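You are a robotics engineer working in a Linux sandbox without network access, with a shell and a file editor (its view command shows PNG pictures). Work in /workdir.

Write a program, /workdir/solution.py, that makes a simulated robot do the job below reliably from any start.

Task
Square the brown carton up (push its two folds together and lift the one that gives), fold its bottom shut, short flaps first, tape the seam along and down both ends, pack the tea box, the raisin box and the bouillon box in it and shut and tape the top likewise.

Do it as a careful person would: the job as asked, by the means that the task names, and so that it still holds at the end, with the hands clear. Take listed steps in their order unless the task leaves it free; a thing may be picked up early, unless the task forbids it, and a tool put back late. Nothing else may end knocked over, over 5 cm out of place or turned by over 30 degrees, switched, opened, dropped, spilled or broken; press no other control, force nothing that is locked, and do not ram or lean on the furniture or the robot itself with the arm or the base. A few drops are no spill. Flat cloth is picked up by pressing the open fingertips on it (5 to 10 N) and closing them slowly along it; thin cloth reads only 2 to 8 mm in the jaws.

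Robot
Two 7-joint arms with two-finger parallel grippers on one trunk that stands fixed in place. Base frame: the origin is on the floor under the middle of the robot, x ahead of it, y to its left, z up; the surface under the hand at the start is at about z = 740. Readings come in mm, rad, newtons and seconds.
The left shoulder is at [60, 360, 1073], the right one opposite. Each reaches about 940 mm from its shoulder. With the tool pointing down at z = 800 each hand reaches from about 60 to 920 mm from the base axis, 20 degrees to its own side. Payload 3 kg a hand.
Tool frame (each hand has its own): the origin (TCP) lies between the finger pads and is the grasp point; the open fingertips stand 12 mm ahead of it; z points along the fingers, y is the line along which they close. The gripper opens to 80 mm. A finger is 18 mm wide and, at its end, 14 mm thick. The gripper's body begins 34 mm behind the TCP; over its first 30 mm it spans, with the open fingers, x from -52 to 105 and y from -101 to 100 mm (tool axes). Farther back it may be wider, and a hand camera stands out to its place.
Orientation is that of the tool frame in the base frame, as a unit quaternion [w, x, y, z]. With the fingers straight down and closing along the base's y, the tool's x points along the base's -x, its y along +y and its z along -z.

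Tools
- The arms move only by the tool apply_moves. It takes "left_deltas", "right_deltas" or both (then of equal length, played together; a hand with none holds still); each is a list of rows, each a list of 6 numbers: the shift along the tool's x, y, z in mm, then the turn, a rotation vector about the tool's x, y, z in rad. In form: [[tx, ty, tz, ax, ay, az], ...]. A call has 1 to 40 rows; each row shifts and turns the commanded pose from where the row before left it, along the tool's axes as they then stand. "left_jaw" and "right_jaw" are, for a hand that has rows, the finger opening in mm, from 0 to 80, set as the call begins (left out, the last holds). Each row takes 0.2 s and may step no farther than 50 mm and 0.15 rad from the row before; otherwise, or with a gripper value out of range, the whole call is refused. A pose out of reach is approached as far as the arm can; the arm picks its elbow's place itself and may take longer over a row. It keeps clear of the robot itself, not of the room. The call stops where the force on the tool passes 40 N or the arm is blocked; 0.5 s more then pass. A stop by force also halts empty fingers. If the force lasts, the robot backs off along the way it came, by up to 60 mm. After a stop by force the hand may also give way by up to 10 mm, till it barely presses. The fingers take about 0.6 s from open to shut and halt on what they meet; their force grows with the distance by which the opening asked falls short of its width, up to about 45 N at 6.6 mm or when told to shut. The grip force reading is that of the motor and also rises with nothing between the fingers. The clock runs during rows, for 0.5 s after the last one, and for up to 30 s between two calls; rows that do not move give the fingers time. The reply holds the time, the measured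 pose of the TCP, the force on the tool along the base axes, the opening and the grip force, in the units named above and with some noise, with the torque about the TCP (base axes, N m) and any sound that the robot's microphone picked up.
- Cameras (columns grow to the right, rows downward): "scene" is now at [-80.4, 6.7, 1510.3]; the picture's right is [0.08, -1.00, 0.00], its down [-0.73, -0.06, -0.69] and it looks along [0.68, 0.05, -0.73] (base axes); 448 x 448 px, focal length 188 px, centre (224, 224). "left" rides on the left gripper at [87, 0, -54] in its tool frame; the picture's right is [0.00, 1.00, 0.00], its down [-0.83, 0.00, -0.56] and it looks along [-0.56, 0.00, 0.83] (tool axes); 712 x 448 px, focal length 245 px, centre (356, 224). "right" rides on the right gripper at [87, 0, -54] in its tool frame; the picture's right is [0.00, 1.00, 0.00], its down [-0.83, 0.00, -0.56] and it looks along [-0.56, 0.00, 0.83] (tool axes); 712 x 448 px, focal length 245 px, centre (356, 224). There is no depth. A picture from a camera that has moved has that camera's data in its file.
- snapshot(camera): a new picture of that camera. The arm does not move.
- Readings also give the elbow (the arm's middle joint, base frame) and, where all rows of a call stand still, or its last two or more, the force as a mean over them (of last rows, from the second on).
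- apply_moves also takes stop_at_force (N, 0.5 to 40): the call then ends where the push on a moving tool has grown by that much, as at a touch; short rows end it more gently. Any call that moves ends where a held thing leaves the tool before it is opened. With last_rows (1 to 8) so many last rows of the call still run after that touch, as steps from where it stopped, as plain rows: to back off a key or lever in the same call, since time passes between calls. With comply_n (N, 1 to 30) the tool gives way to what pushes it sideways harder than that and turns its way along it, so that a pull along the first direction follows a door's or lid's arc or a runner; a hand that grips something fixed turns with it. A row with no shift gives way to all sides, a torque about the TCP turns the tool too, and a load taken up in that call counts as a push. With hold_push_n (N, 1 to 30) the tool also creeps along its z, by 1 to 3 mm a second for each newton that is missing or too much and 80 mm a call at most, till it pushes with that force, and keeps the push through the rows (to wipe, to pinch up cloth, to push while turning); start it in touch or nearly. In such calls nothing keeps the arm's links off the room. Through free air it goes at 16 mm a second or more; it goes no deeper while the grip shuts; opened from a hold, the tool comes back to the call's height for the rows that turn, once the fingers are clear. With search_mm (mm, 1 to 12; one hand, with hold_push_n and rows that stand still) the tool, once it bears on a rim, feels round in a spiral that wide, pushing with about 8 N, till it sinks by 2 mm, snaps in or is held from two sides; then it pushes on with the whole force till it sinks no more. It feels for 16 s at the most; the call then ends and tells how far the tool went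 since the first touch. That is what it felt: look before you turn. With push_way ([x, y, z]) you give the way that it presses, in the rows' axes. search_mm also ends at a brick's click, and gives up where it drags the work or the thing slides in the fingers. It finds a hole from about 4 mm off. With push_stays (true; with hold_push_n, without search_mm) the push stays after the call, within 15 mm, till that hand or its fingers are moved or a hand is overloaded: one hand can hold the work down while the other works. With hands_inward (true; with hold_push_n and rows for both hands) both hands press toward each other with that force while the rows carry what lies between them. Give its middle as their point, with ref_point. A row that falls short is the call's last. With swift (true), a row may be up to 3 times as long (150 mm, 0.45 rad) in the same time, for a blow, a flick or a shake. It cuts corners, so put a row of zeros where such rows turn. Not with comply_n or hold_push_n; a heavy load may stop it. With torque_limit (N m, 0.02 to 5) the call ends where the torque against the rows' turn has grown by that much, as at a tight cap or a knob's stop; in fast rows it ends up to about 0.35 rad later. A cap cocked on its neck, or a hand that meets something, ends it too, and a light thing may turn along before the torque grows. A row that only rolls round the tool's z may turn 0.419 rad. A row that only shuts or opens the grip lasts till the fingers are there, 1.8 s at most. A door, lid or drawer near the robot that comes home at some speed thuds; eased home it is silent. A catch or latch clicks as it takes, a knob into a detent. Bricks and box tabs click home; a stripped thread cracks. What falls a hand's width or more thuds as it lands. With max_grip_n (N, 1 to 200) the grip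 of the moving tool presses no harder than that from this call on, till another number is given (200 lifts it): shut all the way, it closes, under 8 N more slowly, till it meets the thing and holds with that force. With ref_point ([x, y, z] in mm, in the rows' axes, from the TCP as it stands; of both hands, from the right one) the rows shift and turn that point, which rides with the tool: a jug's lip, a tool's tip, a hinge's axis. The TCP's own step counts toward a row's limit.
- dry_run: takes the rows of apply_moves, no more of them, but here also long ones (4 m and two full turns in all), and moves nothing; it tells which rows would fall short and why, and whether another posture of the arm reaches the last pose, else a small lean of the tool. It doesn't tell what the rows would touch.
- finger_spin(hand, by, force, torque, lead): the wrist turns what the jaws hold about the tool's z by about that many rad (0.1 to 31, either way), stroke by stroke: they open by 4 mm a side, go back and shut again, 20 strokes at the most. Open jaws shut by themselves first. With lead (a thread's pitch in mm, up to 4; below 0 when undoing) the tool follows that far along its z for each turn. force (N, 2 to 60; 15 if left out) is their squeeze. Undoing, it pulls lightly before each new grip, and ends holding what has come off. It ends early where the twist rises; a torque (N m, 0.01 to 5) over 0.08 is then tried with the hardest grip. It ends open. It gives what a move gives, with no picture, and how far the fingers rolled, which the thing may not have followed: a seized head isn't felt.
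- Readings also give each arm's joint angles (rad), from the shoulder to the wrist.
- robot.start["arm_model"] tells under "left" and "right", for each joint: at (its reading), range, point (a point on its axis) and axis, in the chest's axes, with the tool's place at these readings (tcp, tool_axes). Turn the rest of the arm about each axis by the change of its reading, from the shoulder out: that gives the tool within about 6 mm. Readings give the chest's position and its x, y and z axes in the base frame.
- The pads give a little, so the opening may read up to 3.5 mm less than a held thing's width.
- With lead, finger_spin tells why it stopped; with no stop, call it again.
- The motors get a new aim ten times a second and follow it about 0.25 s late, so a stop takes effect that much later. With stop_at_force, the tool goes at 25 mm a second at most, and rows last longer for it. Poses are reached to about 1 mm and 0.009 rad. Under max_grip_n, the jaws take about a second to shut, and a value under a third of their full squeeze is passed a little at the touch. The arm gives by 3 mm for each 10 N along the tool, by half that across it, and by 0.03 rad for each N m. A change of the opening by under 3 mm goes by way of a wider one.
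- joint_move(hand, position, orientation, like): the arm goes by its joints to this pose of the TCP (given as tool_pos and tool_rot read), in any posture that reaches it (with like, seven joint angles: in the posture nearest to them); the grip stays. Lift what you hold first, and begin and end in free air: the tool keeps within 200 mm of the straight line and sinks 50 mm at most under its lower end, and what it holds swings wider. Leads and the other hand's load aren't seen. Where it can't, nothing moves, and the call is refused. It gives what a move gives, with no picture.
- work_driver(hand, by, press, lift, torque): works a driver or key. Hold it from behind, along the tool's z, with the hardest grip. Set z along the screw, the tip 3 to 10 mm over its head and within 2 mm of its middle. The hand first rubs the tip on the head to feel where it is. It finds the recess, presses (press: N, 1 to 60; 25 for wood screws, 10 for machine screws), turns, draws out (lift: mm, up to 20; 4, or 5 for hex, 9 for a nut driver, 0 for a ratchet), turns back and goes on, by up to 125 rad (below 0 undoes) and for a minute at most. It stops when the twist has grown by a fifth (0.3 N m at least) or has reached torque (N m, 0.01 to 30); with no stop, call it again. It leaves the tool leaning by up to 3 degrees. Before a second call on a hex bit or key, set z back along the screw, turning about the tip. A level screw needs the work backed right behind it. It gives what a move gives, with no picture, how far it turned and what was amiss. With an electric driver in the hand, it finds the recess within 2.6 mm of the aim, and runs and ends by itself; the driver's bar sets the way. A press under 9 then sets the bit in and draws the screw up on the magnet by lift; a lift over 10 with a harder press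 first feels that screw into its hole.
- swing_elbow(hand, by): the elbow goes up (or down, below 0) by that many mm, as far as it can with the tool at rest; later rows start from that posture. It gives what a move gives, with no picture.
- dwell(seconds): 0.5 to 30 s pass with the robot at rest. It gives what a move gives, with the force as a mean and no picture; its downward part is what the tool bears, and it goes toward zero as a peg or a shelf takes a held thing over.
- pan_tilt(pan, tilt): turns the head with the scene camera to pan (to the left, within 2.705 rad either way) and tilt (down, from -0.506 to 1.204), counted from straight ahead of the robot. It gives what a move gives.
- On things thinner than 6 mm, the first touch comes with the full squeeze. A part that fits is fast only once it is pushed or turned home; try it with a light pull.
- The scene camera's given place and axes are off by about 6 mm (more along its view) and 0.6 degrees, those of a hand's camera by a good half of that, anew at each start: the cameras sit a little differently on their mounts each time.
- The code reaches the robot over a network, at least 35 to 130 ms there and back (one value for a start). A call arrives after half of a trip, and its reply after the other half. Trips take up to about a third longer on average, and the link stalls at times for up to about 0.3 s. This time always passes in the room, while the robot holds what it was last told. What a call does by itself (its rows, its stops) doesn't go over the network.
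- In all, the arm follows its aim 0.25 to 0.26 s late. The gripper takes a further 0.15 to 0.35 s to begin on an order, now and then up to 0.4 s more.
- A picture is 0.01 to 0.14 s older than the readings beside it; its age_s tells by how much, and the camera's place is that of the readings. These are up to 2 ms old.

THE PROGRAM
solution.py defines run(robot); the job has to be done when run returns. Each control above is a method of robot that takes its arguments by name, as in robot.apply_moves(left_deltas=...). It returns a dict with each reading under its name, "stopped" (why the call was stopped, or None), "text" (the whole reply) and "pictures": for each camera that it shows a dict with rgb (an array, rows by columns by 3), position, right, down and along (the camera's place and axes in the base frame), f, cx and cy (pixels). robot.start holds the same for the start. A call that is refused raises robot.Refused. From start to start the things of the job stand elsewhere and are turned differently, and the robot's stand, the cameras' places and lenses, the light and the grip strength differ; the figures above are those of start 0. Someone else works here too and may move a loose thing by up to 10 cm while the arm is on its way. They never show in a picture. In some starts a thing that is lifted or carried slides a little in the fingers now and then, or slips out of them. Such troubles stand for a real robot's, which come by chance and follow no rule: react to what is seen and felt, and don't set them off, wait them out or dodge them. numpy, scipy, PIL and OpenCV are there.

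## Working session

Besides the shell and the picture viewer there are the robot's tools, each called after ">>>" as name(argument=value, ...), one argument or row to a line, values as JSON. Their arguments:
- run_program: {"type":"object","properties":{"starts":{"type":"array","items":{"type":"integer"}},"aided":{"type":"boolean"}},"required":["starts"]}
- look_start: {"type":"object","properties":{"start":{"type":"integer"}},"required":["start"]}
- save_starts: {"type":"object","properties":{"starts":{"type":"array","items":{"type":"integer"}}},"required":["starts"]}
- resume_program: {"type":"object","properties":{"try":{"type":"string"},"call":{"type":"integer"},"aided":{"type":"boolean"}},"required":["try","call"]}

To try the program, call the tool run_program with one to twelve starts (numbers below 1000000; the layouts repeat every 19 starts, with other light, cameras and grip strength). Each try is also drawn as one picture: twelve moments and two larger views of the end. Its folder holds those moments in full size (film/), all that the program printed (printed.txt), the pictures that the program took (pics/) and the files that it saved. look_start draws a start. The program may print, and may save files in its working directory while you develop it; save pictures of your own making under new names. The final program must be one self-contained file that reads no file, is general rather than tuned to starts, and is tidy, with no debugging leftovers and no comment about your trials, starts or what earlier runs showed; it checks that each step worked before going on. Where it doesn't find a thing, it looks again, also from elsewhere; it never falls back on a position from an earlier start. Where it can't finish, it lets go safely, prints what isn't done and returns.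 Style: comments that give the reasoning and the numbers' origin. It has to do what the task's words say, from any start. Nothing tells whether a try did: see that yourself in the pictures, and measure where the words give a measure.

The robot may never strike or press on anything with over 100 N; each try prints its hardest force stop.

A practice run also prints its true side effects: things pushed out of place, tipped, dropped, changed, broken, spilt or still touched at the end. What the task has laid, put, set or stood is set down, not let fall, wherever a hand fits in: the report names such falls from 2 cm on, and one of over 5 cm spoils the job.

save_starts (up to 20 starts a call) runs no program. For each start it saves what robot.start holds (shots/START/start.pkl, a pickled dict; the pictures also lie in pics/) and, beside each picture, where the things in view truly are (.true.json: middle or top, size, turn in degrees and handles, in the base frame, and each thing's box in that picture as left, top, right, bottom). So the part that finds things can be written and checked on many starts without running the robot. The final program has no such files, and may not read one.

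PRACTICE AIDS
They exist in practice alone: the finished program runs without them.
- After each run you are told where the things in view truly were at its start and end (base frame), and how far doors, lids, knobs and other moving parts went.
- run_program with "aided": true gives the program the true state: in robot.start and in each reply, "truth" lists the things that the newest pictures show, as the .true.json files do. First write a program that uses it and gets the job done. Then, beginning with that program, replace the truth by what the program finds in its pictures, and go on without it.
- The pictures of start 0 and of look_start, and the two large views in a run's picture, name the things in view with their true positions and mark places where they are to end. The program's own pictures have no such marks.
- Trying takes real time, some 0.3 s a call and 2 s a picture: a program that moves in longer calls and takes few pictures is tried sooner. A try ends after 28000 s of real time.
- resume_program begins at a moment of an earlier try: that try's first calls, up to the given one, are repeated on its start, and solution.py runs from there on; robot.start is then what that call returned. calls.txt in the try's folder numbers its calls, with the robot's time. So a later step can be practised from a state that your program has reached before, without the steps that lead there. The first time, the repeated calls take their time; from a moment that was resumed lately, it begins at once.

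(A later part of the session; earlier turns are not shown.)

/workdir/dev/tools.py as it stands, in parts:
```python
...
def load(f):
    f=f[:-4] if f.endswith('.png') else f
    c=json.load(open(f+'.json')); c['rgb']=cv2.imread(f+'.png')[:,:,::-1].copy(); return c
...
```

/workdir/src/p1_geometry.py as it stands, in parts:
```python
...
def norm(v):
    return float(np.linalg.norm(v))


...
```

>>> run_program(
  starts=[200,201,202,203,204,205,206,207,208,209],
  aided=false,
)

```text
start 200: the program ran to its end; ended at 670 s after 318 calls; force stops 0; side effects: none; picture: runs/095_start200/film.png
truly, at the start (base frame, mm): brown carton middle [689.0, -179.0, 742.0], turned -83.0 degrees; tea box middle [648.0, 133.0, 760.0], turned 91.0 degrees; brown carton inside top [645.0, -185.0, 818.0], turned -83.0 degrees; raisin box middle [791.0, 62.0, 755.0], turned -11.0 degrees; bouillon box middle [601.0, 7.0, 756.0], turned -8.0 degrees; brown carton back bottom flap middle [619.0, -339.0, 751.0], turned to 0.0 degrees (shut 90.0, open 0.0); brown carton front bottom flap middle [601.0, -190.0, 742.0], turned to 0.0 degrees (shut 90.0, open 0.0); brown carton left bottom flap middle [601.0, -160.0, 748.0], turned to 0.0 degrees (shut 90.0, open 0.0); brown carton back wall middle [707.0, -328.0, 751.0], turned to 178.0 degrees (shut 90.0, open 0.0); brown carton left wall middle [685.0, -149.0, 748.0], turned to 2.0 degrees (shut 90.0, open 0.0); brown carton back top flap middle [795.0, -318.0, 751.0], turned to 0.0 degrees (shut 90.0, open 0.0); brown carton front top flap middle [777.0, -169.0, 742.0], turned to 0.0 degrees (shut 90.0, open 0.0); brown carton left top flap middle [770.0, -139.0, 748.0], turned to 0.0 degrees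 (shut 90.0, open 0.0)
truly, at the end (base frame, mm): brown carton middle [643.0, 53.0, 792.0], turned 0.0 degrees; brown carton front top flap middle [644.0, 15.0, 843.0], turned to 90.3 degrees (shut 90.0, open 0.0); brown carton back top flap middle [651.0, -63.0, 843.0], turned to 90.1 degrees (shut 90.0, open 0.0); brown carton left top flap middle [579.0, -23.0, 839.0], turned to 90.0 degrees (shut 90.0, open 0.0); brown carton back wall middle [651.0, -101.0, 792.0], turned to 92.6 degrees (shut 90.0, open 0.0); brown carton right top flap middle [716.0, -25.0, 839.0], turned to 90.0 degrees (shut 90.0, open 0.0); brown carton left wall middle [540.0, -25.0, 792.0], turned to 87.4 degrees (shut 90.0, open 0.0); brown carton right wall middle [754.0, -23.0, 792.0], turned to 87.4 degrees (shut 90.0, open 0.0)
truly, parts that move: brown carton back bottom flap turns from 90 (shut) to 0 (open) degrees: 0 at the start, -1.1 to 90.3 on the way, 90 at the end; brown carton front bottom flap turns from 90 (shut) to 0 (open) degrees: 0 at the start, -0.9 to 90.3 on the way, 90 at the end; brown carton left bottom flap turns from 90 (shut) to 0 (open) degrees: 0 at the start, 0 to 115.6 on the way, 89.7 at the end; brown carton back wall turns from 90 (shut) to 0 (open) degrees: 178 at the start, 47.5 to 178 on the way, 92.6 at the end; brown carton left wall turns from 90 (shut) to 0 (open) degrees: 2 at the start, 2 to 132.5 on the way, 87.4 at the end; brown carton back top flap turns from 90 (shut) to 0 (open) degrees: 0 at the start, -0.8 to 90.3 on the way, 90.1 at the end; brown carton front top flap turns from 90 (shut) to 0 (open) degrees: 0 at the start, -126 to 90.3 on the way, 90.3 at the end; brown carton left top flap turns from 90 (shut) to 0 (open)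 degrees: 0 at the start, -118.9 to 115.4 on the way, 90 at the end
The carton is packed and taped.

start 201: the program ran to its end; ended at 765 s after 356 calls; force stops 0; side effects: none; picture: runs/095_start201/film.png
truly, at the start (base frame, mm): brown carton middle [687.0, -155.0, 742.0], turned -70.0 degrees; tea box middle [722.0, 234.0, 760.0], turned 23.0 degrees; brown carton inside top [645.0, -170.0, 818.0], turned -70.0 degrees; raisin box middle [677.0, 65.0, 755.0], turned 135.0 degrees; bouillon box middle [847.0, 206.0, 756.0], turned -61.0 degrees; brown carton front bottom flap middle [604.0, -185.0, 742.0], turned to 0.0 degrees (shut 90.0, open 0.0); brown carton left bottom flap middle [597.0, -155.0, 748.0], turned to 0.0 degrees (shut 90.0, open 0.0); brown carton back bottom flap middle [654.0, -326.0, 751.0], turned to 0.0 degrees (shut 90.0, open 0.0); brown carton left wall middle [677.0, -127.0, 748.0], turned to 2.0 degrees (shut 90.0, open 0.0); brown carton back wall middle [737.0, -297.0, 751.0], turned to 178.0 degrees (shut 90.0, open 0.0); brown carton left top flap middle [757.0, -99.0, 748.0], turned to 0.0 degrees (shut 90.0, open 0.0); brown carton front top flap middle [771.0, -126.0, 742.0], turned to 0.0 degrees (shut 90.0, open 0.0); brown carton back top flap middle [821.0, -267.0, 751.0], turned to 0.0 degrees (shut 90.0, open 0.0); red tape gun middle [805.0, -525.0, 769.0], turned 11.0 degrees
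truly, at the end (base frame, mm): brown carton middle [674.0, 49.0, 792.0], turned 0.0 degrees; brown carton front top flap middle [675.0, 10.0, 843.0], turned to 90.3 degrees (shut 90.0, open 0.0); brown carton back top flap middle [682.0, -67.0, 843.0], turned to 90.1 degrees (shut 90.0, open 0.0); brown carton left top flap middle [609.0, -27.0, 839.0], turned to 90.0 degrees (shut 90.0, open 0.0); brown carton back wall middle [682.0, -105.0, 792.0], turned to 92.6 degrees (shut 90.0, open 0.0); brown carton right top flap middle [747.0, -29.0, 839.0], turned to 90.0 degrees (shut 90.0, open 0.0); brown carton left wall middle [571.0, -29.0, 792.0], turned to 87.4 degrees (shut 90.0, open 0.0); brown carton right wall middle [785.0, -27.0, 792.0], turned to 87.4 degrees (shut 90.0, open 0.0)
truly, parts that move: brown carton front bottom flap turns from 90 (shut) to 0 (open) degrees: 0 at the start, -0.7 to 90.3 on the way, 90 at the end; brown carton left bottom flap turns from 90 (shut) to 0 (open) degrees: 0 at the start, 0 to 114.6 on the way, 89.7 at the end; brown carton back bottom flap turns from 90 (shut) to 0 (open) degrees: 0 at the start, -0.7 to 90.3 on the way, 90 at the end; brown carton left wall turns from 90 (shut) to 0 (open) degrees: 2 at the start, 2 to 131.8 on the way, 87.4 at the end; brown carton back wall turns from 90 (shut) to 0 (open) degrees: 178 at the start, 48.3 to 178 on the way, 92.6 at the end; brown carton left top flap turns from 90 (shut) to 0 (open) degrees: 0 at the start, -117 to 114.6 on the way, 90 at the end; brown carton front top flap turns from 90 (shut) to 0 (open) degrees: 0 at the start, -124.4 to 90.3 on the way, 90.3 at the end; brown carton back top flap turns from 90 (shut) to 0 (open) degrees: 0 at the start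, -0.9 to 90.3 on the way, 90.1 at the end
Something slipped out of the left hand.
Something slipped out of the left hand.
Trying again to tape the bottom: stopped in row 1 (right hand): the held thing left the tool; the commanded pose is now the measured one
Something slipped out of the right hand.
The carton is packed and taped.

start 202: the program ran to its end; ended at 650 s after 301 calls; force stops 0; side effects: none; picture: runs/095_start202/film.png
truly, at the start (base frame, mm): brown carton middle [711.0, -83.0, 742.0], turned -82.0 degrees; tea box middle [690.0, 248.0, 760.0], turned -150.0 degrees; brown carton inside top [667.0, -89.0, 818.0], turned -82.0 degrees; raisin box middle [867.0, 195.0, 755.0], turned 22.0 degrees; bouillon box middle [687.0, 390.0, 756.0], turned -153.0 degrees; brown carton front bottom flap middle [623.0, -95.0, 742.0], turned to 0.0 degrees (shut 90.0, open 0.0); brown carton left bottom flap middle [623.0, -64.0, 748.0], turned to 0.0 degrees (shut 90.0, open 0.0); brown carton back bottom flap middle [642.0, -243.0, 751.0], turned to 0.0 degrees (shut 90.0, open 0.0); brown carton left wall middle [707.0, -53.0, 748.0], turned to 2.0 degrees (shut 90.0, open 0.0); brown carton back wall middle [730.0, -232.0, 751.0], turned to 178.0 degrees (shut 90.0, open 0.0); brown carton left top flap middle [791.0, -42.0, 748.0], turned to 0.0 degrees (shut 90.0, open 0.0); brown carton front top flap middle [799.0, -71.0, 742.0], turned to 0.0 degrees (shut 90.0, open 0.0); brown carton back top flap middle [818.0, -220.0, 751.0], turned to 0.0 degrees (shut 90.0, open 0.0)
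truly, at the end (base frame, mm): brown carton middle [640.0, 50.0, 792.0], turned 1.0 degrees; brown carton front top flap middle [641.0, 12.0, 843.0], turned to 90.3 degrees (shut 90.0, open 0.0); brown carton back top flap middle [648.0, -65.0, 843.0], turned to 90.1 degrees (shut 90.0, open 0.0); brown carton left top flap middle [576.0, -26.0, 839.0], turned to 90.0 degrees (shut 90.0, open 0.0); brown carton back wall middle [649.0, -103.0, 792.0], turned to 92.6 degrees (shut 90.0, open 0.0); brown carton right top flap middle [713.0, -27.0, 839.0], turned to 90.0 degrees (shut 90.0, open 0.0); brown carton left wall middle [538.0, -28.0, 792.0], turned to 87.4 degrees (shut 90.0, open 0.0); brown carton right wall middle [751.0, -25.0, 792.0], turned to 87.4 degrees (shut 90.0, open 0.0)
truly, parts that move: brown carton front bottom flap turns from 90 (shut) to 0 (open) degrees: 0 at the start, -0.8 to 90.3 on the way, 90 at the end; brown carton left bottom flap turns from 90 (shut) to 0 (open) degrees: 0 at the start, 0 to 114.9 on the way, 89.7 at the end; brown carton back bottom flap turns from 90 (shut) to 0 (open) degrees: 0 at the start, -0.8 to 90.3 on the way, 90 at the end; brown carton left wall turns from 90 (shut) to 0 (open) degrees: 2 at the start, 2 to 133.1 on the way, 87.4 at the end; brown carton back wall turns from 90 (shut) to 0 (open) degrees: 178 at the start, 46.9 to 178 on the way, 92.6 at the end; brown carton left top flap turns from 90 (shut) to 0 (open) degrees: 0 at the start, -117.8 to 115.2 on the way, 90 at the end; brown carton front top flap turns from 90 (shut) to 0 (open) degrees: 0 at the start, -126.1 to 90.3 on the way, 90.3 at the end; brown carton back top flap turns from 90 (shut) to 0 (open) degrees: 0 at the start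, -0.9 to 90.3 on the way, 90.1 at the end
The carton is packed and taped.

start 203: the program ran to its end; ended at 710 s after 334 calls; force stops 0; side effects: none; picture: runs/095_start203/film.png
truly, at the start (base frame, mm): brown carton middle [720.0, -45.0, 742.0], turned -90.0 degrees; tea box middle [642.0, 246.0, 760.0], turned -97.0 degrees; brown carton inside top [675.0, -45.0, 818.0], turned -90.0 degrees; raisin box middle [784.0, 206.0, 755.0], turned -105.0 degrees; bouillon box middle [813.0, 333.0, 756.0], turned -7.0 degrees; brown carton back bottom flap middle [631.0, -195.0, 751.0], turned to 0.0 degrees (shut 90.0, open 0.0); brown carton back wall middle [720.0, -195.0, 751.0], turned to 178.0 degrees (shut 90.0, open 0.0); brown carton front bottom flap middle [631.0, -45.0, 742.0], turned to 0.0 degrees (shut 90.0, open 0.0); brown carton left bottom flap middle [635.0, -15.0, 748.0], turned to 0.0 degrees (shut 90.0, open 0.0); brown carton left wall middle [720.0, -15.0, 748.0], turned to 2.0 degrees (shut 90.0, open 0.0); brown carton back top flap middle [809.0, -195.0, 751.0], turned to 0.0 degrees (shut 90.0, open 0.0); brown carton front top flap middle [809.0, -45.0, 742.0], turned to 0.0 degrees (shut 90.0, open 0.0); brown carton left top flap middle [805.0, -15.0, 748.0], turned to 0.0 degrees (shut 90.0, open 0.0); red tape gun middle [754.0, -466.0, 769.0], turned 10.0 degrees
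truly, at the end (base frame, mm): brown carton middle [639.0, 50.0, 792.0], turned 0.0 degrees; brown carton front top flap middle [639.0, 12.0, 843.0], turned to 90.3 degrees (shut 90.0, open 0.0); brown carton back top flap middle [646.0, -65.0, 843.0], turned to 90.1 degrees (shut 90.0, open 0.0); brown carton left top flap middle [574.0, -25.0, 839.0], turned to 90.0 degrees (shut 90.0, open 0.0); brown carton back wall middle [646.0, -104.0, 792.0], turned to 92.6 degrees (shut 90.0, open 0.0); brown carton right top flap middle [711.0, -28.0, 839.0], turned to 90.0 degrees (shut 90.0, open 0.0); brown carton left wall middle [536.0, -27.0, 792.0], turned to 87.4 degrees (shut 90.0, open 0.0); brown carton right wall middle [750.0, -27.0, 792.0], turned to 87.4 degrees (shut 90.0, open 0.0); red tape gun middle [762.0, -467.0, 769.0], turned 9.0 degrees
truly, parts that move: brown carton back bottom flap turns from 90 (shut) to 0 (open) degrees: 0 at the start, -0.8 to 90.3 on the way, 90 at the end; brown carton back wall turns from 90 (shut) to 0 (open) degrees: 178 at the start, 48.6 to 178 on the way, 92.6 at the end; brown carton front bottom flap turns from 90 (shut) to 0 (open) degrees: 0 at the start, -1 to 90.3 on the way, 90 at the end; brown carton left bottom flap turns from 90 (shut) to 0 (open) degrees: 0 at the start, 0 to 113.7 on the way, 89.7 at the end; brown carton left wall turns from 90 (shut) to 0 (open) degrees: 2 at the start, 2 to 131.4 on the way, 87.4 at the end; brown carton back top flap turns from 90 (shut) to 0 (open) degrees: 0 at the start, -1.2 to 90.3 on the way, 90.1 at the end; brown carton front top flap turns from 90 (shut) to 0 (open) degrees: 0 at the start, -126.5 to 90.3 on the way, 90.3 at the end; brown carton left top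 flap turns from 90 (shut) to 0 (open) degrees: 0 at the start, -117.2 to 114.9 on the way, 90 at the end
Something slipped out of the right hand.
The carton is packed and taped.

start 204: the program ran to its end; ended at 670 s after 317 calls; force stops 0; side effects: none; picture: runs/095_start204/film.png
truly, at the start (base frame, mm): brown carton middle [764.0, -213.0, 742.0], turned -100.0 degrees; tea box middle [736.0, 12.0, 760.0], turned 100.0 degrees; brown carton inside top [720.0, -206.0, 818.0], turned -100.0 degrees; raisin box middle [875.0, 80.0, 755.0], turned 5.0 degrees; bouillon box middle [754.0, 198.0, 756.0], turned -29.0 degrees; brown carton back bottom flap middle [650.0, -346.0, 751.0], turned to 0.0 degrees (shut 90.0, open 0.0); brown carton front bottom flap middle [676.0, -198.0, 742.0], turned to 0.0 degrees (shut 90.0, open 0.0); brown carton left bottom flap middle [685.0, -169.0, 748.0], turned to 0.0 degrees (shut 90.0, open 0.0); brown carton back wall middle [738.0, -361.0, 751.0], turned to 178.0 degrees (shut 90.0, open 0.0); brown carton left wall middle [769.0, -184.0, 748.0], turned to 2.0 degrees (shut 90.0, open 0.0)
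truly, at the end (base frame, mm): brown carton middle [667.0, 51.0, 792.0], turned 1.0 degrees; brown carton front top flap middle [668.0, 13.0, 843.0], turned to 90.3 degrees (shut 90.0, open 0.0); brown carton back top flap middle [675.0, -64.0, 843.0], turned to 90.1 degrees (shut 90.0, open 0.0); brown carton left top flap middle [603.0, -25.0, 839.0], turned to 90.0 degrees (shut 90.0, open 0.0); brown carton back wall middle [676.0, -102.0, 792.0], turned to 92.6 degrees (shut 90.0, open 0.0); brown carton right top flap middle [740.0, -26.0, 839.0], turned to 90.0 degrees (shut 90.0, open 0.0); brown carton left wall middle [565.0, -28.0, 792.0], turned to 87.4 degrees (shut 90.0, open 0.0); brown carton right wall middle [778.0, -24.0, 792.0], turned to 87.4 degrees (shut 90.0, open 0.0)
truly, parts that move: brown carton back bottom flap turns from 90 (shut) to 0 (open) degrees: 0 at the start, -0.8 to 90.3 on the way, 90 at the end; brown carton front bottom flap turns from 90 (shut) to 0 (open) degrees: 0 at the start, -0.7 to 90.3 on the way, 90 at the end; brown carton left bottom flap turns from 90 (shut) to 0 (open) degrees: 0 at the start, 0 to 115.7 on the way, 89.7 at the end; brown carton back wall turns from 90 (shut) to 0 (open) degrees: 178 at the start, 46.6 to 178 on the way, 92.6 at the end; brown carton left wall turns from 90 (shut) to 0 (open) degrees: 2 at the start, 2 to 133.4 on the way, 87.4 at the end; brown carton back top flap turns from 90 (shut) to 0 (open) degrees: 0 at the start, -0.8 to 90.3 on the way, 90.1 at the end; brown carton front top flap turns from 90 (shut) to 0 (open) degrees: 0 at the start, -126.8 to 90.3 on the way, 90.3 at the end; brown carton left top flap turns from 90 (shut) to 0 (open) degrees: 0 at the start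, -117.3 to 115.4 on the way, 90 at the end
The carton is packed and taped.

start 205: the program ran to its end; ended at 704 s after 333 calls; force stops 0; side effects: none; picture: runs/095_start205/film.png
truly, at the start (base frame, mm): brown carton middle [739.0, -164.0, 742.0], turned -76.0 degrees; tea box middle [621.0, 27.0, 760.0], turned -44.0 degrees; brown carton inside top [696.0, -175.0, 818.0], turned -76.0 degrees; raisin box middle [782.0, 38.0, 755.0], turned 29.0 degrees; bouillon box middle [678.0, 182.0, 756.0], turned 159.0 degrees; brown carton front bottom flap middle [653.0, -186.0, 742.0], turned to 0.0 degrees (shut 90.0, open 0.0); brown carton left bottom flap middle [650.0, -155.0, 748.0], turned to 0.0 degrees (shut 90.0, open 0.0); brown carton back bottom flap middle [690.0, -331.0, 751.0], turned to 0.0 degrees (shut 90.0, open 0.0); brown carton left wall middle [732.0, -135.0, 748.0], turned to 2.0 degrees (shut 90.0, open 0.0); brown carton back wall middle [776.0, -310.0, 751.0], turned to 178.0 degrees (shut 90.0, open 0.0); brown carton left top flap middle [815.0, -114.0, 748.0], turned to 0.0 degrees (shut 90.0, open 0.0); brown carton front top flap middle [826.0, -143.0, 742.0], turned to 0.0 degrees (shut 90.0, open 0.0); brown carton back top flap middle [862.0, -288.0, 751.0], turned to 0.0 degrees (shut 90.0, open 0.0); red tape gun middle [768.0, -507.0, 769.0], turned 24.0 degrees
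truly, at the end (base frame, mm): brown carton middle [639.0, 50.0, 792.0], turned 0.0 degrees; brown carton front top flap middle [639.0, 12.0, 843.0], turned to 90.3 degrees (shut 90.0, open 0.0); brown carton back top flap middle [646.0, -65.0, 843.0], turned to 90.1 degrees (shut 90.0, open 0.0); brown carton left top flap middle [574.0, -26.0, 839.0], turned to 90.0 degrees (shut 90.0, open 0.0); brown carton back wall middle [647.0, -103.0, 792.0], turned to 92.5 degrees (shut 90.0, open 0.0); brown carton right top flap middle [711.0, -28.0, 839.0], turned to 90.0 degrees (shut 90.0, open 0.0); brown carton left wall middle [536.0, -28.0, 792.0], turned to 87.5 degrees (shut 90.0, open 0.0); brown carton right wall middle [750.0, -26.0, 792.0], turned to 87.5 degrees (shut 90.0, open 0.0)
truly, parts that move: brown carton front bottom flap turns from 90 (shut) to 0 (open) degrees: 0 at the start, -1.3 to 90.3 on the way, 90 at the end; brown carton left bottom flap turns from 90 (shut) to 0 (open) degrees: 0 at the start, 0 to 114.6 on the way, 89.7 at the end; brown carton back bottom flap turns from 90 (shut) to 0 (open) degrees: 0 at the start, -1.1 to 90.3 on the way, 90 at the end; brown carton left wall turns from 90 (shut) to 0 (open) degrees: 2 at the start, 2 to 131.5 on the way, 87.5 at the end; brown carton back wall turns from 90 (shut) to 0 (open) degrees: 178 at the start, 48.5 to 178 on the way, 92.5 at the end; brown carton left top flap turns from 90 (shut) to 0 (open) degrees: 0 at the start, -117 to 111.9 on the way, 90 at the end; brown carton front top flap turns from 90 (shut) to 0 (open) degrees: 0 at the start, -125.4 to 90.3 on the way, 90.3 at the end; brown carton back top flap turns from 90 (shut) to 0 (open) degrees: 0 at the start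, -1.1 to 90.3 on the way, 90.1 at the end
The carton is packed and taped.

start 206: the program ran to its end; ended at 672 s after 314 calls; force stops 0; side effects: none; picture: runs/095_start206/film.png
truly, at the start (base frame, mm): tea box middle [664.0, 102.0, 760.0], turned 87.0 degrees; brown carton inside top [704.0, -119.0, 818.0], turned -128.0 degrees; raisin box middle [790.0, 109.0, 755.0], turned 85.0 degrees; bouillon box middle [839.0, 234.0, 756.0], turned -127.0 degrees; brown carton right bottom flap middle [561.0, -235.0, 744.0], turned to -0.0 degrees (shut 90.0, open 0.0); brown carton back bottom flap middle [576.0, -209.0, 751.0], turned to 0.0 degrees (shut 90.0, open 0.0); brown carton back wall middle [646.0, -264.0, 751.0], turned to 178.0 degrees (shut 90.0, open 0.0); brown carton back top flap middle [715.0, -320.0, 751.0], turned to 0.0 degrees (shut 90.0, open 0.0); brown carton front bottom flap middle [670.0, -92.0, 742.0], turned to 0.0 degrees (shut 90.0, open 0.0); brown carton left bottom flap middle [692.0, -70.0, 748.0], turned to 0.0 degrees (shut 90.0, open 0.0); brown carton left wall middle [758.0, -123.0, 748.0], turned to 2.0 degrees (shut 90.0, open 0.0); brown carton front top flap middle [809.0, -202.0, 742.0], turned to 0.0 degrees (shut 90.0, open 0.0); red tape gun middle [792.0, -471.0, 769.0], turned 14.0 degrees; brown carton left top flap middle [824.0, -176.0, 748.0], turned to 0.0 degrees (shut 90.0, open 0.0)
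truly, at the end (base frame, mm): brown carton middle [642.0, 51.0, 792.0], turned 0.0 degrees; brown carton front top flap middle [642.0, 13.0, 843.0], turned to 90.3 degrees (shut 90.0, open 0.0); brown carton back top flap middle [649.0, -65.0, 843.0], turned to 90.2 degrees (shut 90.0, open 0.0); brown carton left top flap middle [577.0, -24.0, 839.0], turned to 90.0 degrees (shut 90.0, open 0.0); brown carton back wall middle [648.0, -103.0, 792.0], turned to 92.6 degrees (shut 90.0, open 0.0); brown carton right top flap middle [714.0, -28.0, 839.0], turned to 90.0 degrees (shut 90.0, open 0.0); brown carton left wall middle [539.0, -26.0, 792.0], turned to 87.4 degrees (shut 90.0, open 0.0); brown carton right wall middle [752.0, -26.0, 792.0], turned to 87.4 degrees (shut 90.0, open 0.0)
truly, parts that move: brown carton right bottom flap turns from 90 (shut) to 0 (open) degrees: -0 at the start, -0 to 112.3 on the way, 89.7 at the end; brown carton back bottom flap turns from 90 (shut) to 0 (open) degrees: 0 at the start, -0.7 to 90.3 on the way, 90 at the end; brown carton back wall turns from 90 (shut) to 0 (open) degrees: 178 at the start, 48.4 to 178 on the way, 92.6 at the end; brown carton back top flap turns from 90 (shut) to 0 (open) degrees: 0 at the start, -0.5 to 90.3 on the way, 90.2 at the end; brown carton front bottom flap turns from 90 (shut) to 0 (open) degrees: 0 at the start, -0.7 to 90.3 on the way, 90 at the end; brown carton left bottom flap turns from 90 (shut) to 0 (open) degrees: 0 at the start, 0 to 114 on the way, 89.7 at the end; brown carton left wall turns from 90 (shut) to 0 (open) degrees: 2 at the start, 2 to 131.6 on the way, 87.4 at the end; brown carton front top flap turns from 90 (shut) to 0 (open) degrees: 0 at the start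, -126 to 90.3 on the way, 90.3 at the end
The carton is packed and taped.

start 207: the program ran to its end; ended at 663 s after 313 calls; force stops 0; side effects: none; picture: runs/095_start207/film.png
truly, at the start (base frame, mm): brown carton middle [668.0, -263.0, 742.0], turned -97.0 degrees; tea box middle [613.0, 157.0, 760.0], turned -96.0 degrees; brown carton inside top [623.0, -257.0, 818.0], turned -97.0 degrees; raisin box middle [728.0, 136.0, 755.0], turned 50.0 degrees; bouillon box middle [596.0, -52.0, 756.0], turned 36.0 degrees; brown carton front bottom flap middle [579.0, -252.0, 742.0], turned to 0.0 degrees (shut 90.0, open 0.0); brown carton left bottom flap middle [587.0, -222.0, 748.0], turned to 0.0 degrees (shut 90.0, open 0.0); brown carton back bottom flap middle [560.0, -400.0, 751.0], turned to 0.0 degrees (shut 90.0, open 0.0); brown carton left wall middle [671.0, -233.0, 748.0], turned to 2.0 degrees (shut 90.0, open 0.0); brown carton back wall middle [648.0, -412.0, 751.0], turned to 178.0 degrees (shut 90.0, open 0.0)
truly, at the end (base frame, mm): brown carton middle [642.0, 48.0, 792.0], turned 1.0 degrees; brown carton front top flap middle [642.0, 10.0, 843.0], turned to 90.3 degrees (shut 90.0, open 0.0); brown carton back top flap middle [650.0, -67.0, 843.0], turned to 90.1 degrees (shut 90.0, open 0.0); brown carton left top flap middle [578.0, -28.0, 839.0], turned to 90.0 degrees (shut 90.0, open 0.0); brown carton back wall middle [651.0, -105.0, 792.0], turned to 92.6 degrees (shut 90.0, open 0.0); brown carton right top flap middle [715.0, -29.0, 839.0], turned to 90.0 degrees (shut 90.0, open 0.0); brown carton left wall middle [539.0, -30.0, 792.0], turned to 87.4 degrees (shut 90.0, open 0.0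); brown carton right wall middle [753.0, -27.0, 792.0], turned to 87.4 degrees (shut 90.0, open 0.0)
truly, parts that move: brown carton front bottom flap turns from 90 (shut) to 0 (open) degrees: 0 at the start, -1 to 90.3 on the way, 90 at the end; brown carton left bottom flap turns from 90 (shut) to 0 (open) degrees: 0 at the start, 0 to 113.9 on the way, 89.7 at the end; brown carton back bottom flap turns from 90 (shut) to 0 (open) degrees: 0 at the start, -0.9 to 90.3 on the way, 90 at the end; brown carton left wall turns from 90 (shut) to 0 (open) degrees: 2 at the start, 2 to 131 on the way, 87.4 at the end; brown carton back wall turns from 90 (shut) to 0 (open) degrees: 178 at the start, 49 to 178 on the way, 92.6 at the end; brown carton back top flap turns from 90 (shut) to 0 (open) degrees: 0 at the start, -1 to 90.3 on the way, 90.1 at the end; brown carton front top flap turns from 90 (shut) to 0 (open) degrees: 0 at the start, -126.5 to 90.3 on the way, 90.3 at the end; brown carton left top flap turns from 90 (shut) to 0 (open) degrees: 0 at the start, -117.6 to 115.4 on the way, 90 at the end
The carton is packed and taped.

start 208: the program ran to its end; ended at 682 s after 312 calls; force stops 0; side effects: none; picture: runs/095_start208/film.png
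truly, at the start (base frame, mm): brown carton middle [727.0, -218.0, 742.0], turned -88.0 degrees; tea box middle [663.0, 27.0, 760.0], turned 178.0 degrees; brown carton inside top [682.0, -220.0, 818.0], turned -88.0 degrees; raisin box middle [834.0, 49.0, 755.0], turned -6.0 degrees; bouillon box middle [707.0, 115.0, 756.0], turned 171.0 degrees; brown carton back bottom flap middle [644.0, -371.0, 751.0], turned to 0.0 degrees (shut 90.0, open 0.0); brown carton right bottom flap middle [650.0, -401.0, 744.0], turned to -0.0 degrees (shut 90.0, open 0.0); brown carton front bottom flap middle [638.0, -221.0, 742.0], turned to 0.0 degrees (shut 90.0, open 0.0); brown carton left bottom flap middle [641.0, -191.0, 748.0], turned to 0.0 degrees (shut 90.0, open 0.0); brown carton back wall middle [733.0, -368.0, 751.0], turned to 178.0 degrees (shut 90.0, open 0.0); brown carton left wall middle [726.0, -188.0, 748.0], turned to 2.0 degrees (shut 90.0, open 0.0)
truly, at the end (base frame, mm): brown carton middle [667.0, 51.0, 792.0], turned 0.0 degrees; brown carton front top flap middle [668.0, 13.0, 843.0], turned to 90.3 degrees (shut 90.0, open 0.0); brown carton back top flap middle [674.0, -64.0, 843.0], turned to 90.1 degrees (shut 90.0, open 0.0); brown carton left top flap middle [602.0, -24.0, 839.0], turned to 90.0 degrees (shut 90.0, open 0.0); brown carton back wall middle [674.0, -102.0, 792.0], turned to 92.6 degrees (shut 90.0, open 0.0); brown carton right top flap middle [740.0, -27.0, 839.0], turned to 90.0 degrees (shut 90.0, open 0.0); brown carton left wall middle [564.0, -26.0, 792.0], turned to 87.4 degrees (shut 90.0, open 0.0); brown carton right wall middle [778.0, -25.0, 792.0], turned to 87.4 degrees (shut 90.0, open 0.0)
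truly, parts that move: brown carton back bottom flap turns from 90 (shut) to 0 (open) degrees: 0 at the start, -1 to 90.3 on the way, 90 at the end; brown carton right bottom flap turns from 90 (shut) to 0 (open) degrees: -0 at the start, -0 to 112.2 on the way, 89.7 at the end; brown carton front bottom flap turns from 90 (shut) to 0 (open) degrees: 0 at the start, -1.4 to 90.3 on the way, 90 at the end; brown carton left bottom flap turns from 90 (shut) to 0 (open) degrees: 0 at the start, 0 to 113.5 on the way, 89.7 at the end; brown carton back wall turns from 90 (shut) to 0 (open) degrees: 178 at the start, 48.6 to 178 on the way, 92.6 at the end; brown carton left wall turns from 90 (shut) to 0 (open) degrees: 2 at the start, 2 to 131.4 on the way, 87.4 at the end; brown carton back top flap turns from 90 (shut) to 0 (open) degrees: 0 at the start, -0.9 to 90.3 on the way, 90.1 at the end; brown carton front top flap turns from 90 (shut) to 0 (open) degrees: 0 at the start, -127 to 90.3 on the way, 90.3 at the end
Something slipped out of the left hand.
The carton is packed and taped.

start 209: the program ran to its end; ended at 662 s after 312 calls; force stops 0; side effects: none; picture: runs/095_start209/film.png
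truly, at the start (base frame, mm): brown carton middle [747.0, -211.0, 742.0], turned -86.0 degrees; tea box middle [683.0, 53.0, 760.0], turned -179.0 degrees; brown carton inside top [703.0, -215.0, 818.0], turned -86.0 degrees; raisin box middle [811.0, -19.0, 755.0], turned 80.0 degrees; bouillon box middle [698.0, 194.0, 756.0], turned -52.0 degrees; brown carton back bottom flap middle [670.0, -368.0, 751.0], turned to 0.0 degrees (shut 90.0, open 0.0); brown carton back wall middle [759.0, -361.0, 751.0], turned to 178.0 degrees (shut 90.0, open 0.0); brown carton front bottom flap middle [658.0, -218.0, 742.0], turned to 0.0 degrees (shut 90.0, open 0.0); brown carton left bottom flap middle [660.0, -188.0, 748.0], turned to 0.0 degrees (shut 90.0, open 0.0); brown carton left wall middle [745.0, -181.0, 748.0], turned to 2.0 degrees (shut 90.0, open 0.0); brown carton back top flap middle [847.0, -354.0, 751.0], turned to 0.0 degrees (shut 90.0, open 0.0); red tape gun middle [754.0, -616.0, 769.0], turned 10.0 degrees; brown carton front top flap middle [836.0, -205.0, 742.0], turned to 0.0 degrees (shut 90.0, open 0.0); brown carton left top flap middle [829.0, -175.0, 748.0], turned to 0.0 degrees (shut 90.0, open 0.0)
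truly, at the end (base frame, mm): brown carton middle [639.0, 51.0, 792.0], turned 1.0 degrees; brown carton front top flap middle [639.0, 13.0, 843.0], turned to 90.3 degrees (shut 90.0, open 0.0); brown carton back top flap middle [647.0, -65.0, 843.0], turned to 90.1 degrees (shut 90.0, open 0.0); brown carton left top flap middle [574.0, -26.0, 839.0], turned to 90.0 degrees (shut 90.0, open 0.0); brown carton back wall middle [648.0, -103.0, 792.0], turned to 92.6 degrees (shut 90.0, open 0.0); brown carton right top flap middle [712.0, -27.0, 839.0], turned to 90.0 degrees (shut 90.0, open 0.0); brown carton left wall middle [536.0, -28.0, 792.0], turned to 87.4 degrees (shut 90.0, open 0.0); brown carton right wall middle [750.0, -24.0, 792.0], turned to 87.4 degrees (shut 90.0, open 0.0)
truly, parts that move: brown carton back bottom flap turns from 90 (shut) to 0 (open) degrees: 0 at the start, -0.9 to 90.3 on the way, 90 at the end; brown carton back wall turns from 90 (shut) to 0 (open) degrees: 178 at the start, 46.7 to 178 on the way, 92.6 at the end; brown carton front bottom flap turns from 90 (shut) to 0 (open) degrees: 0 at the start, -0.9 to 90.3 on the way, 90 at the end; brown carton left bottom flap turns from 90 (shut) to 0 (open) degrees: 0 at the start, 0 to 111.6 on the way, 89.7 at the end; brown carton left wall turns from 90 (shut) to 0 (open) degrees: 2 at the start, 2 to 133.3 on the way, 87.4 at the end; brown carton back top flap turns from 90 (shut) to 0 (open) degrees: 0 at the start, -0.8 to 90.3 on the way, 90.1 at the end; brown carton front top flap turns from 90 (shut) to 0 (open) degrees: 0 at the start, -127.7 to 90.3 on the way, 90.3 at the end; brown carton left top flap turns from 90 (shut) to 0 (open) degrees: 0 at the start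, -117 to 117.1 on the way, 90 at the end
The carton is packed and taped.
```

View /workdir/runs/095_start201/film.png

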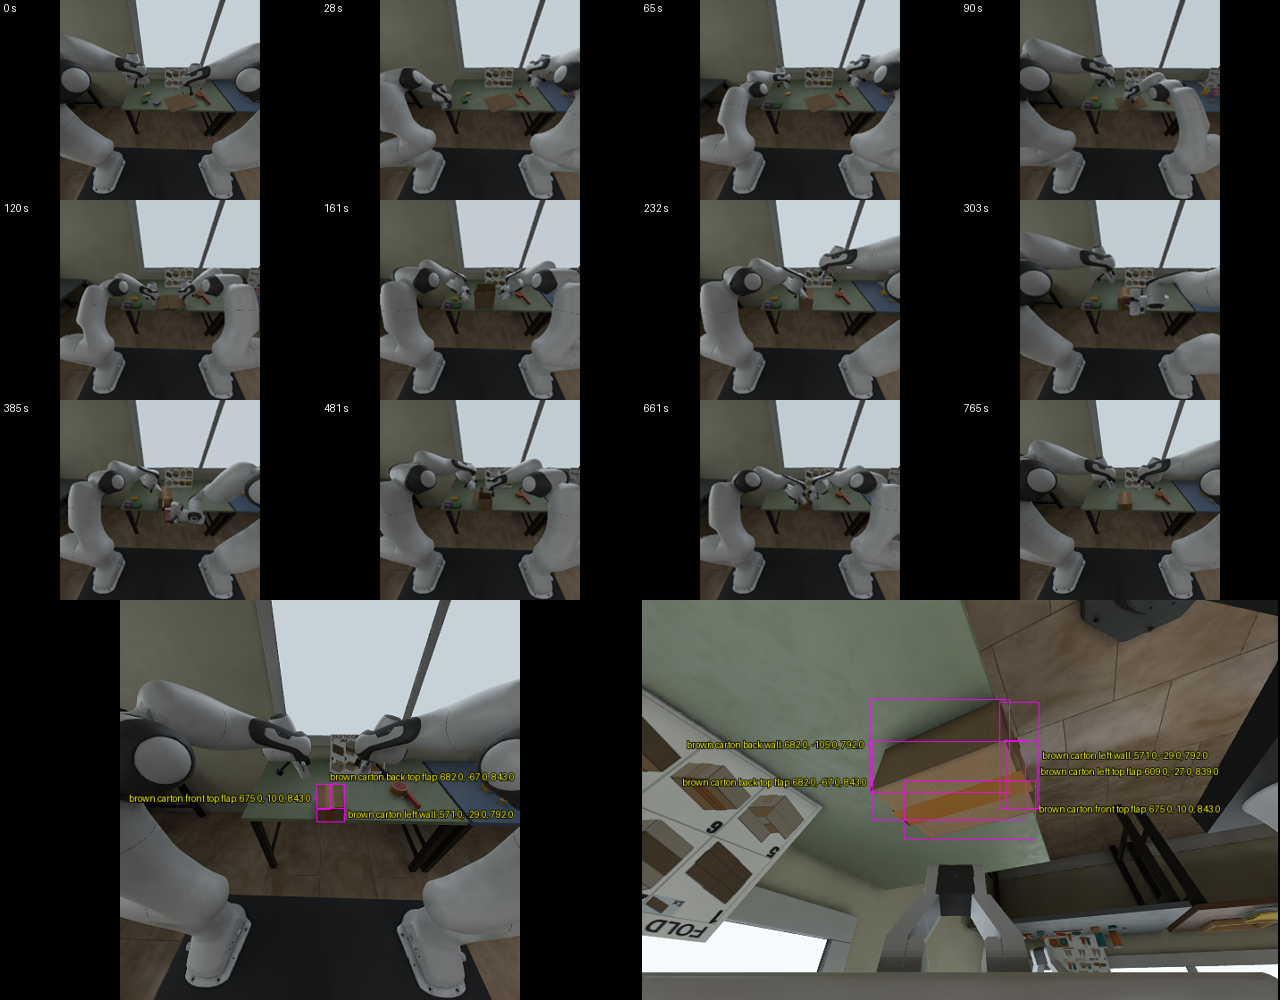

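```bash
cd /workdir; cp solution.py /tmp/final_v1.py; cp -r src /tmp/src_v1; ls runs/095_start201 runs/095_start201/film; ls runs/095_start201/pics | grep png | tr '\n' ' '; head -5 runs/095_start201/calls.txt | cut -c1-250; cat dev/mont.py dev/tp.sh dev/bx.sh; cat runs/095_start201/pics/$(ls runs/095_start201/pics | grep json | tail -1)
```

```text
runs/095_start201:
calls.txt
film
film.png
pics
printed.txt
solution.py

runs/095_start201/film:
00_0s.png
01_28s.png
02_65s.png
03_90s.png
04_120s.png
05_161s.png
06_232s.png
07_303s.png
08_385s.png
09_481s.png
10_661s.png
11_765s.png
000_left.png 000_right.png 000_scene.png 002_left.png 003_right.png 005_left.png 006_right.png 009_left.png 010_right.png 013_left.png 024_left.png 027_left.png 038_left.png 041_left.png 050_left.png 059_left.png 061_left.png 062_right.png 070_left.png 071_right.png 079_left.png 080_right.png 093_left.png 094_right.png 102_left.png 103_right.png 110_left.png 111_right.png 117_left.png 118_right.png 127_left.png 128_right.png 143_right.png 145_right.png 152_right.png 180_left.png 181_right.png 186_right.png 188_right.png 195_right.png 227_right.png 230_left.png 231_right.png 233_left.png 234_right.png 244_left.png 245_right.png 253_left.png 254_right.png 267_left.png 268_right.png 273_left.png 274_right.png 278_left.png 290_left.png 293_left.png 296_left.png 309_left.png 311_left.png 314_left.png 326_left.png 328_left.png 334_left.png 335_right.png 344_left.png 345_right.png 357_right.png 359_right.png 365_right.png 397_right.png 399_left.png 400_right.png 402_left.png 403_right.png 1 1.7 s apply_moves
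2 1.7 s snapshot
3 1.8 s snapshot
4 4.1 s apply_moves
5 4.2 s snapshot
#!/usr/bin/env python3
# mont.py out cols scale files...   (file may end with :x0,y0,x1,y1 and/or :r to rotate 180)
import sys,cv2,numpy as np,os
out,cols,sc=sys.argv[1],int(sys.argv[2]),float(sys.argv[3])
ims=[]
for f in sys.argv[4:]:
    a=f.split(':'); im=cv2.imread(a[0])
    for o in a[1:]:
        if o=='r': im=im[::-1,::-1].copy()
        else:
            x0,y0,x1,y1=map(int,o.split(',')); im=im[y0:y1,x0:x1]
    im=cv2.resize(im,None,fx=sc,fy=sc,interpolation=cv2.INTER_CUBIC if sc>1 else cv2.INTER_AREA)
    cv2.putText(im,os.path.basename(a[0])[:-4],(3,12),0,0.45,(0,255,255),1)
    ims.append(im)
h=max(i.shape[0] for i in ims);w=max(i.shape[1] for i in ims)
rows=(len(ims)+cols-1)//cols
M=np.zeros((rows*h,cols*w,3),np.uint8)
for k,i in enumerate(ims): M[k//cols*h:k//cols*h+i.shape[0],k%cols*w:k%cols*w+i.shape[1]]=i
cv2.imwrite('/workdir/pics/'+out+'.png',M)
#!/bin/bash
# tp.sh try: compact view of the taping
grep "roll_tape\|press.* R(\|^TAPE\|turn_round\|Trying\|== .*\(tape\|END\|FAIL\)" /workdir/runs/$1/log.txt | sed -n '/^[TR=]/{s/^/\n/;s/$/\n/;p;d}; s/.* turn_round.*/T/p; s/.*R(\([0-9]*\),[-0-9]*,\([0-9]*\))\(F([^)]*)\)\?w\([0-9]*\)\(.*\(snap\)\)\?.*/\1,\2\3w\4\6/p' | sed 's/F(\([-0-9]*\),[-0-9]*,/(\1,/; s/w22//' | tr '\n' ' ' | sed 's/  /\n/g'; echo
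#!/bin/bash
cd /workdir; date +%T; d=${1:-$(ls runs | tail -1)}; grep -E '^== |STOP|NO q|slipped|TOUCH|>>|Trace|Error|Trying|AREA|as it fell|retrieve|slide_in|drag|release|stow|FIND.*box|take' runs/$d/log.txt | sed 's/ q\[.*\]//; s/ err(.*//; s/ carton([^ ]*//; s/ [A-Z][a-zA-Z]=[-0-9]*//g; s/(the readings.*//; s/ [0-9]*s / /; s/\(\.[0-9]\)[0-9]*/\1/g' | cut -c1-150
{"position": [466.5, -131.5, 963.2], "right": [-0.4377, 0.8991, -0.0013], "down": [0.7446, 0.3632, 0.5601], "along": [0.5041, 0.2443, -0.8284], "f": 244.9, "cx": 356.0, "cy": 224.0, "age_s": 0.099}
```

```bash
cd /workdir && cat > dev/verify.py <<'EOF'
#!/usr/bin/env python3
# verify.py out trydirs... : one row per try: bottom seam, far, near | inside | top seam, far, near
import sys,glob,json,cv2,numpy as np,os
rows=[]
for d in sys.argv[2:]:
    P=[(f[:-5]+'.png',json.load(open(f))) for f in sorted(glob.glob(d+'/pics/*.json')) if 'true' not in f and 'scene' not in f]
    far=np.array(P[-2][1]['along'])
    F=[i for i,(f,j) in enumerate(P) if 'left' in f and np.dot(j['along'],far)>0.985 and j['position'][2]<1150 and i>12 and 'right' in P[min(i+1,len(P)-1)][0] and int(os.path.basename(P[i+1][0])[:3])==int(os.path.basename(f)[:3])+1]
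    bot=[i for i in F if P[i][1]['position'][2]>P[-2][1]['position'][2]+40][-1]
    ins=[i for i,(f,j) in enumerate(P) if 'left' in f and abs(j['position'][2]-1054)<5 and j['along'][0]>0.5 and i>bot and abs(j['position'][1]+30)<70][-1]
    x0=P[-4][1]['position'][0]*0.5+P[-3][1]['position'][0]*0.5+107
    def crop(i,pt,half):
        f,j=P[i]; im=cv2.imread(f); v=np.array(pt)-j['position']; z=v@j['along']
        # virtual camera aimed at pt, upright
        a=v/np.linalg.norm(v); r=np.cross(a,[0,0,1.]); r/=np.linalg.norm(r); dn=np.cross(a,r)
        W,H=230,170; fv=W/2/(half/np.linalg.norm(v)); u,w=np.meshgrid((np.arange(W)-W/2)/fv,(np.arange(H)-H/2)/fv)
        ray=u[...,None]*r+w[...,None]*dn+a; zz=ray@j['along']
        o=cv2.remap(im,(j['cx']+j['f']*(ray@j['right'])/zz).astype('f'),(j['cy']+j['f']*(ray@j['down'])/zz).astype('f'),cv2.INTER_CUBIC)
        return np.clip(255*(o/ max(np.percentile(o,92),60)*0.8)**0.8,0,255).astype(np.uint8)
    n=len(P)-2
    T=[crop(bot-2,(x0,-28,917),140),crop(bot,(x0+107,-28,885),75),crop(bot+1,(x0-107,-28,885),75),crop(ins,(x0,-28,790),125),crop(n-2,(x0,-28,844),140),crop(n,(x0+107,-28,812),75),crop(n+1,(x0-107,-28,812),75)]
    R=np.hstack(T); cv2.putText(R,d.split('start')[-1],(3,14),0,0.5,(0,255,255),1); rows.append(R)
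cv2.imwrite('/workdir/pics/'+sys.argv[1]+'.png',np.vstack(rows))
EOF
python3 dev/verify.py v1 runs/095_start20[0-4]; python3 dev/verify.py v2 runs/095_start20[5-9]
```

```text
(no output)
```

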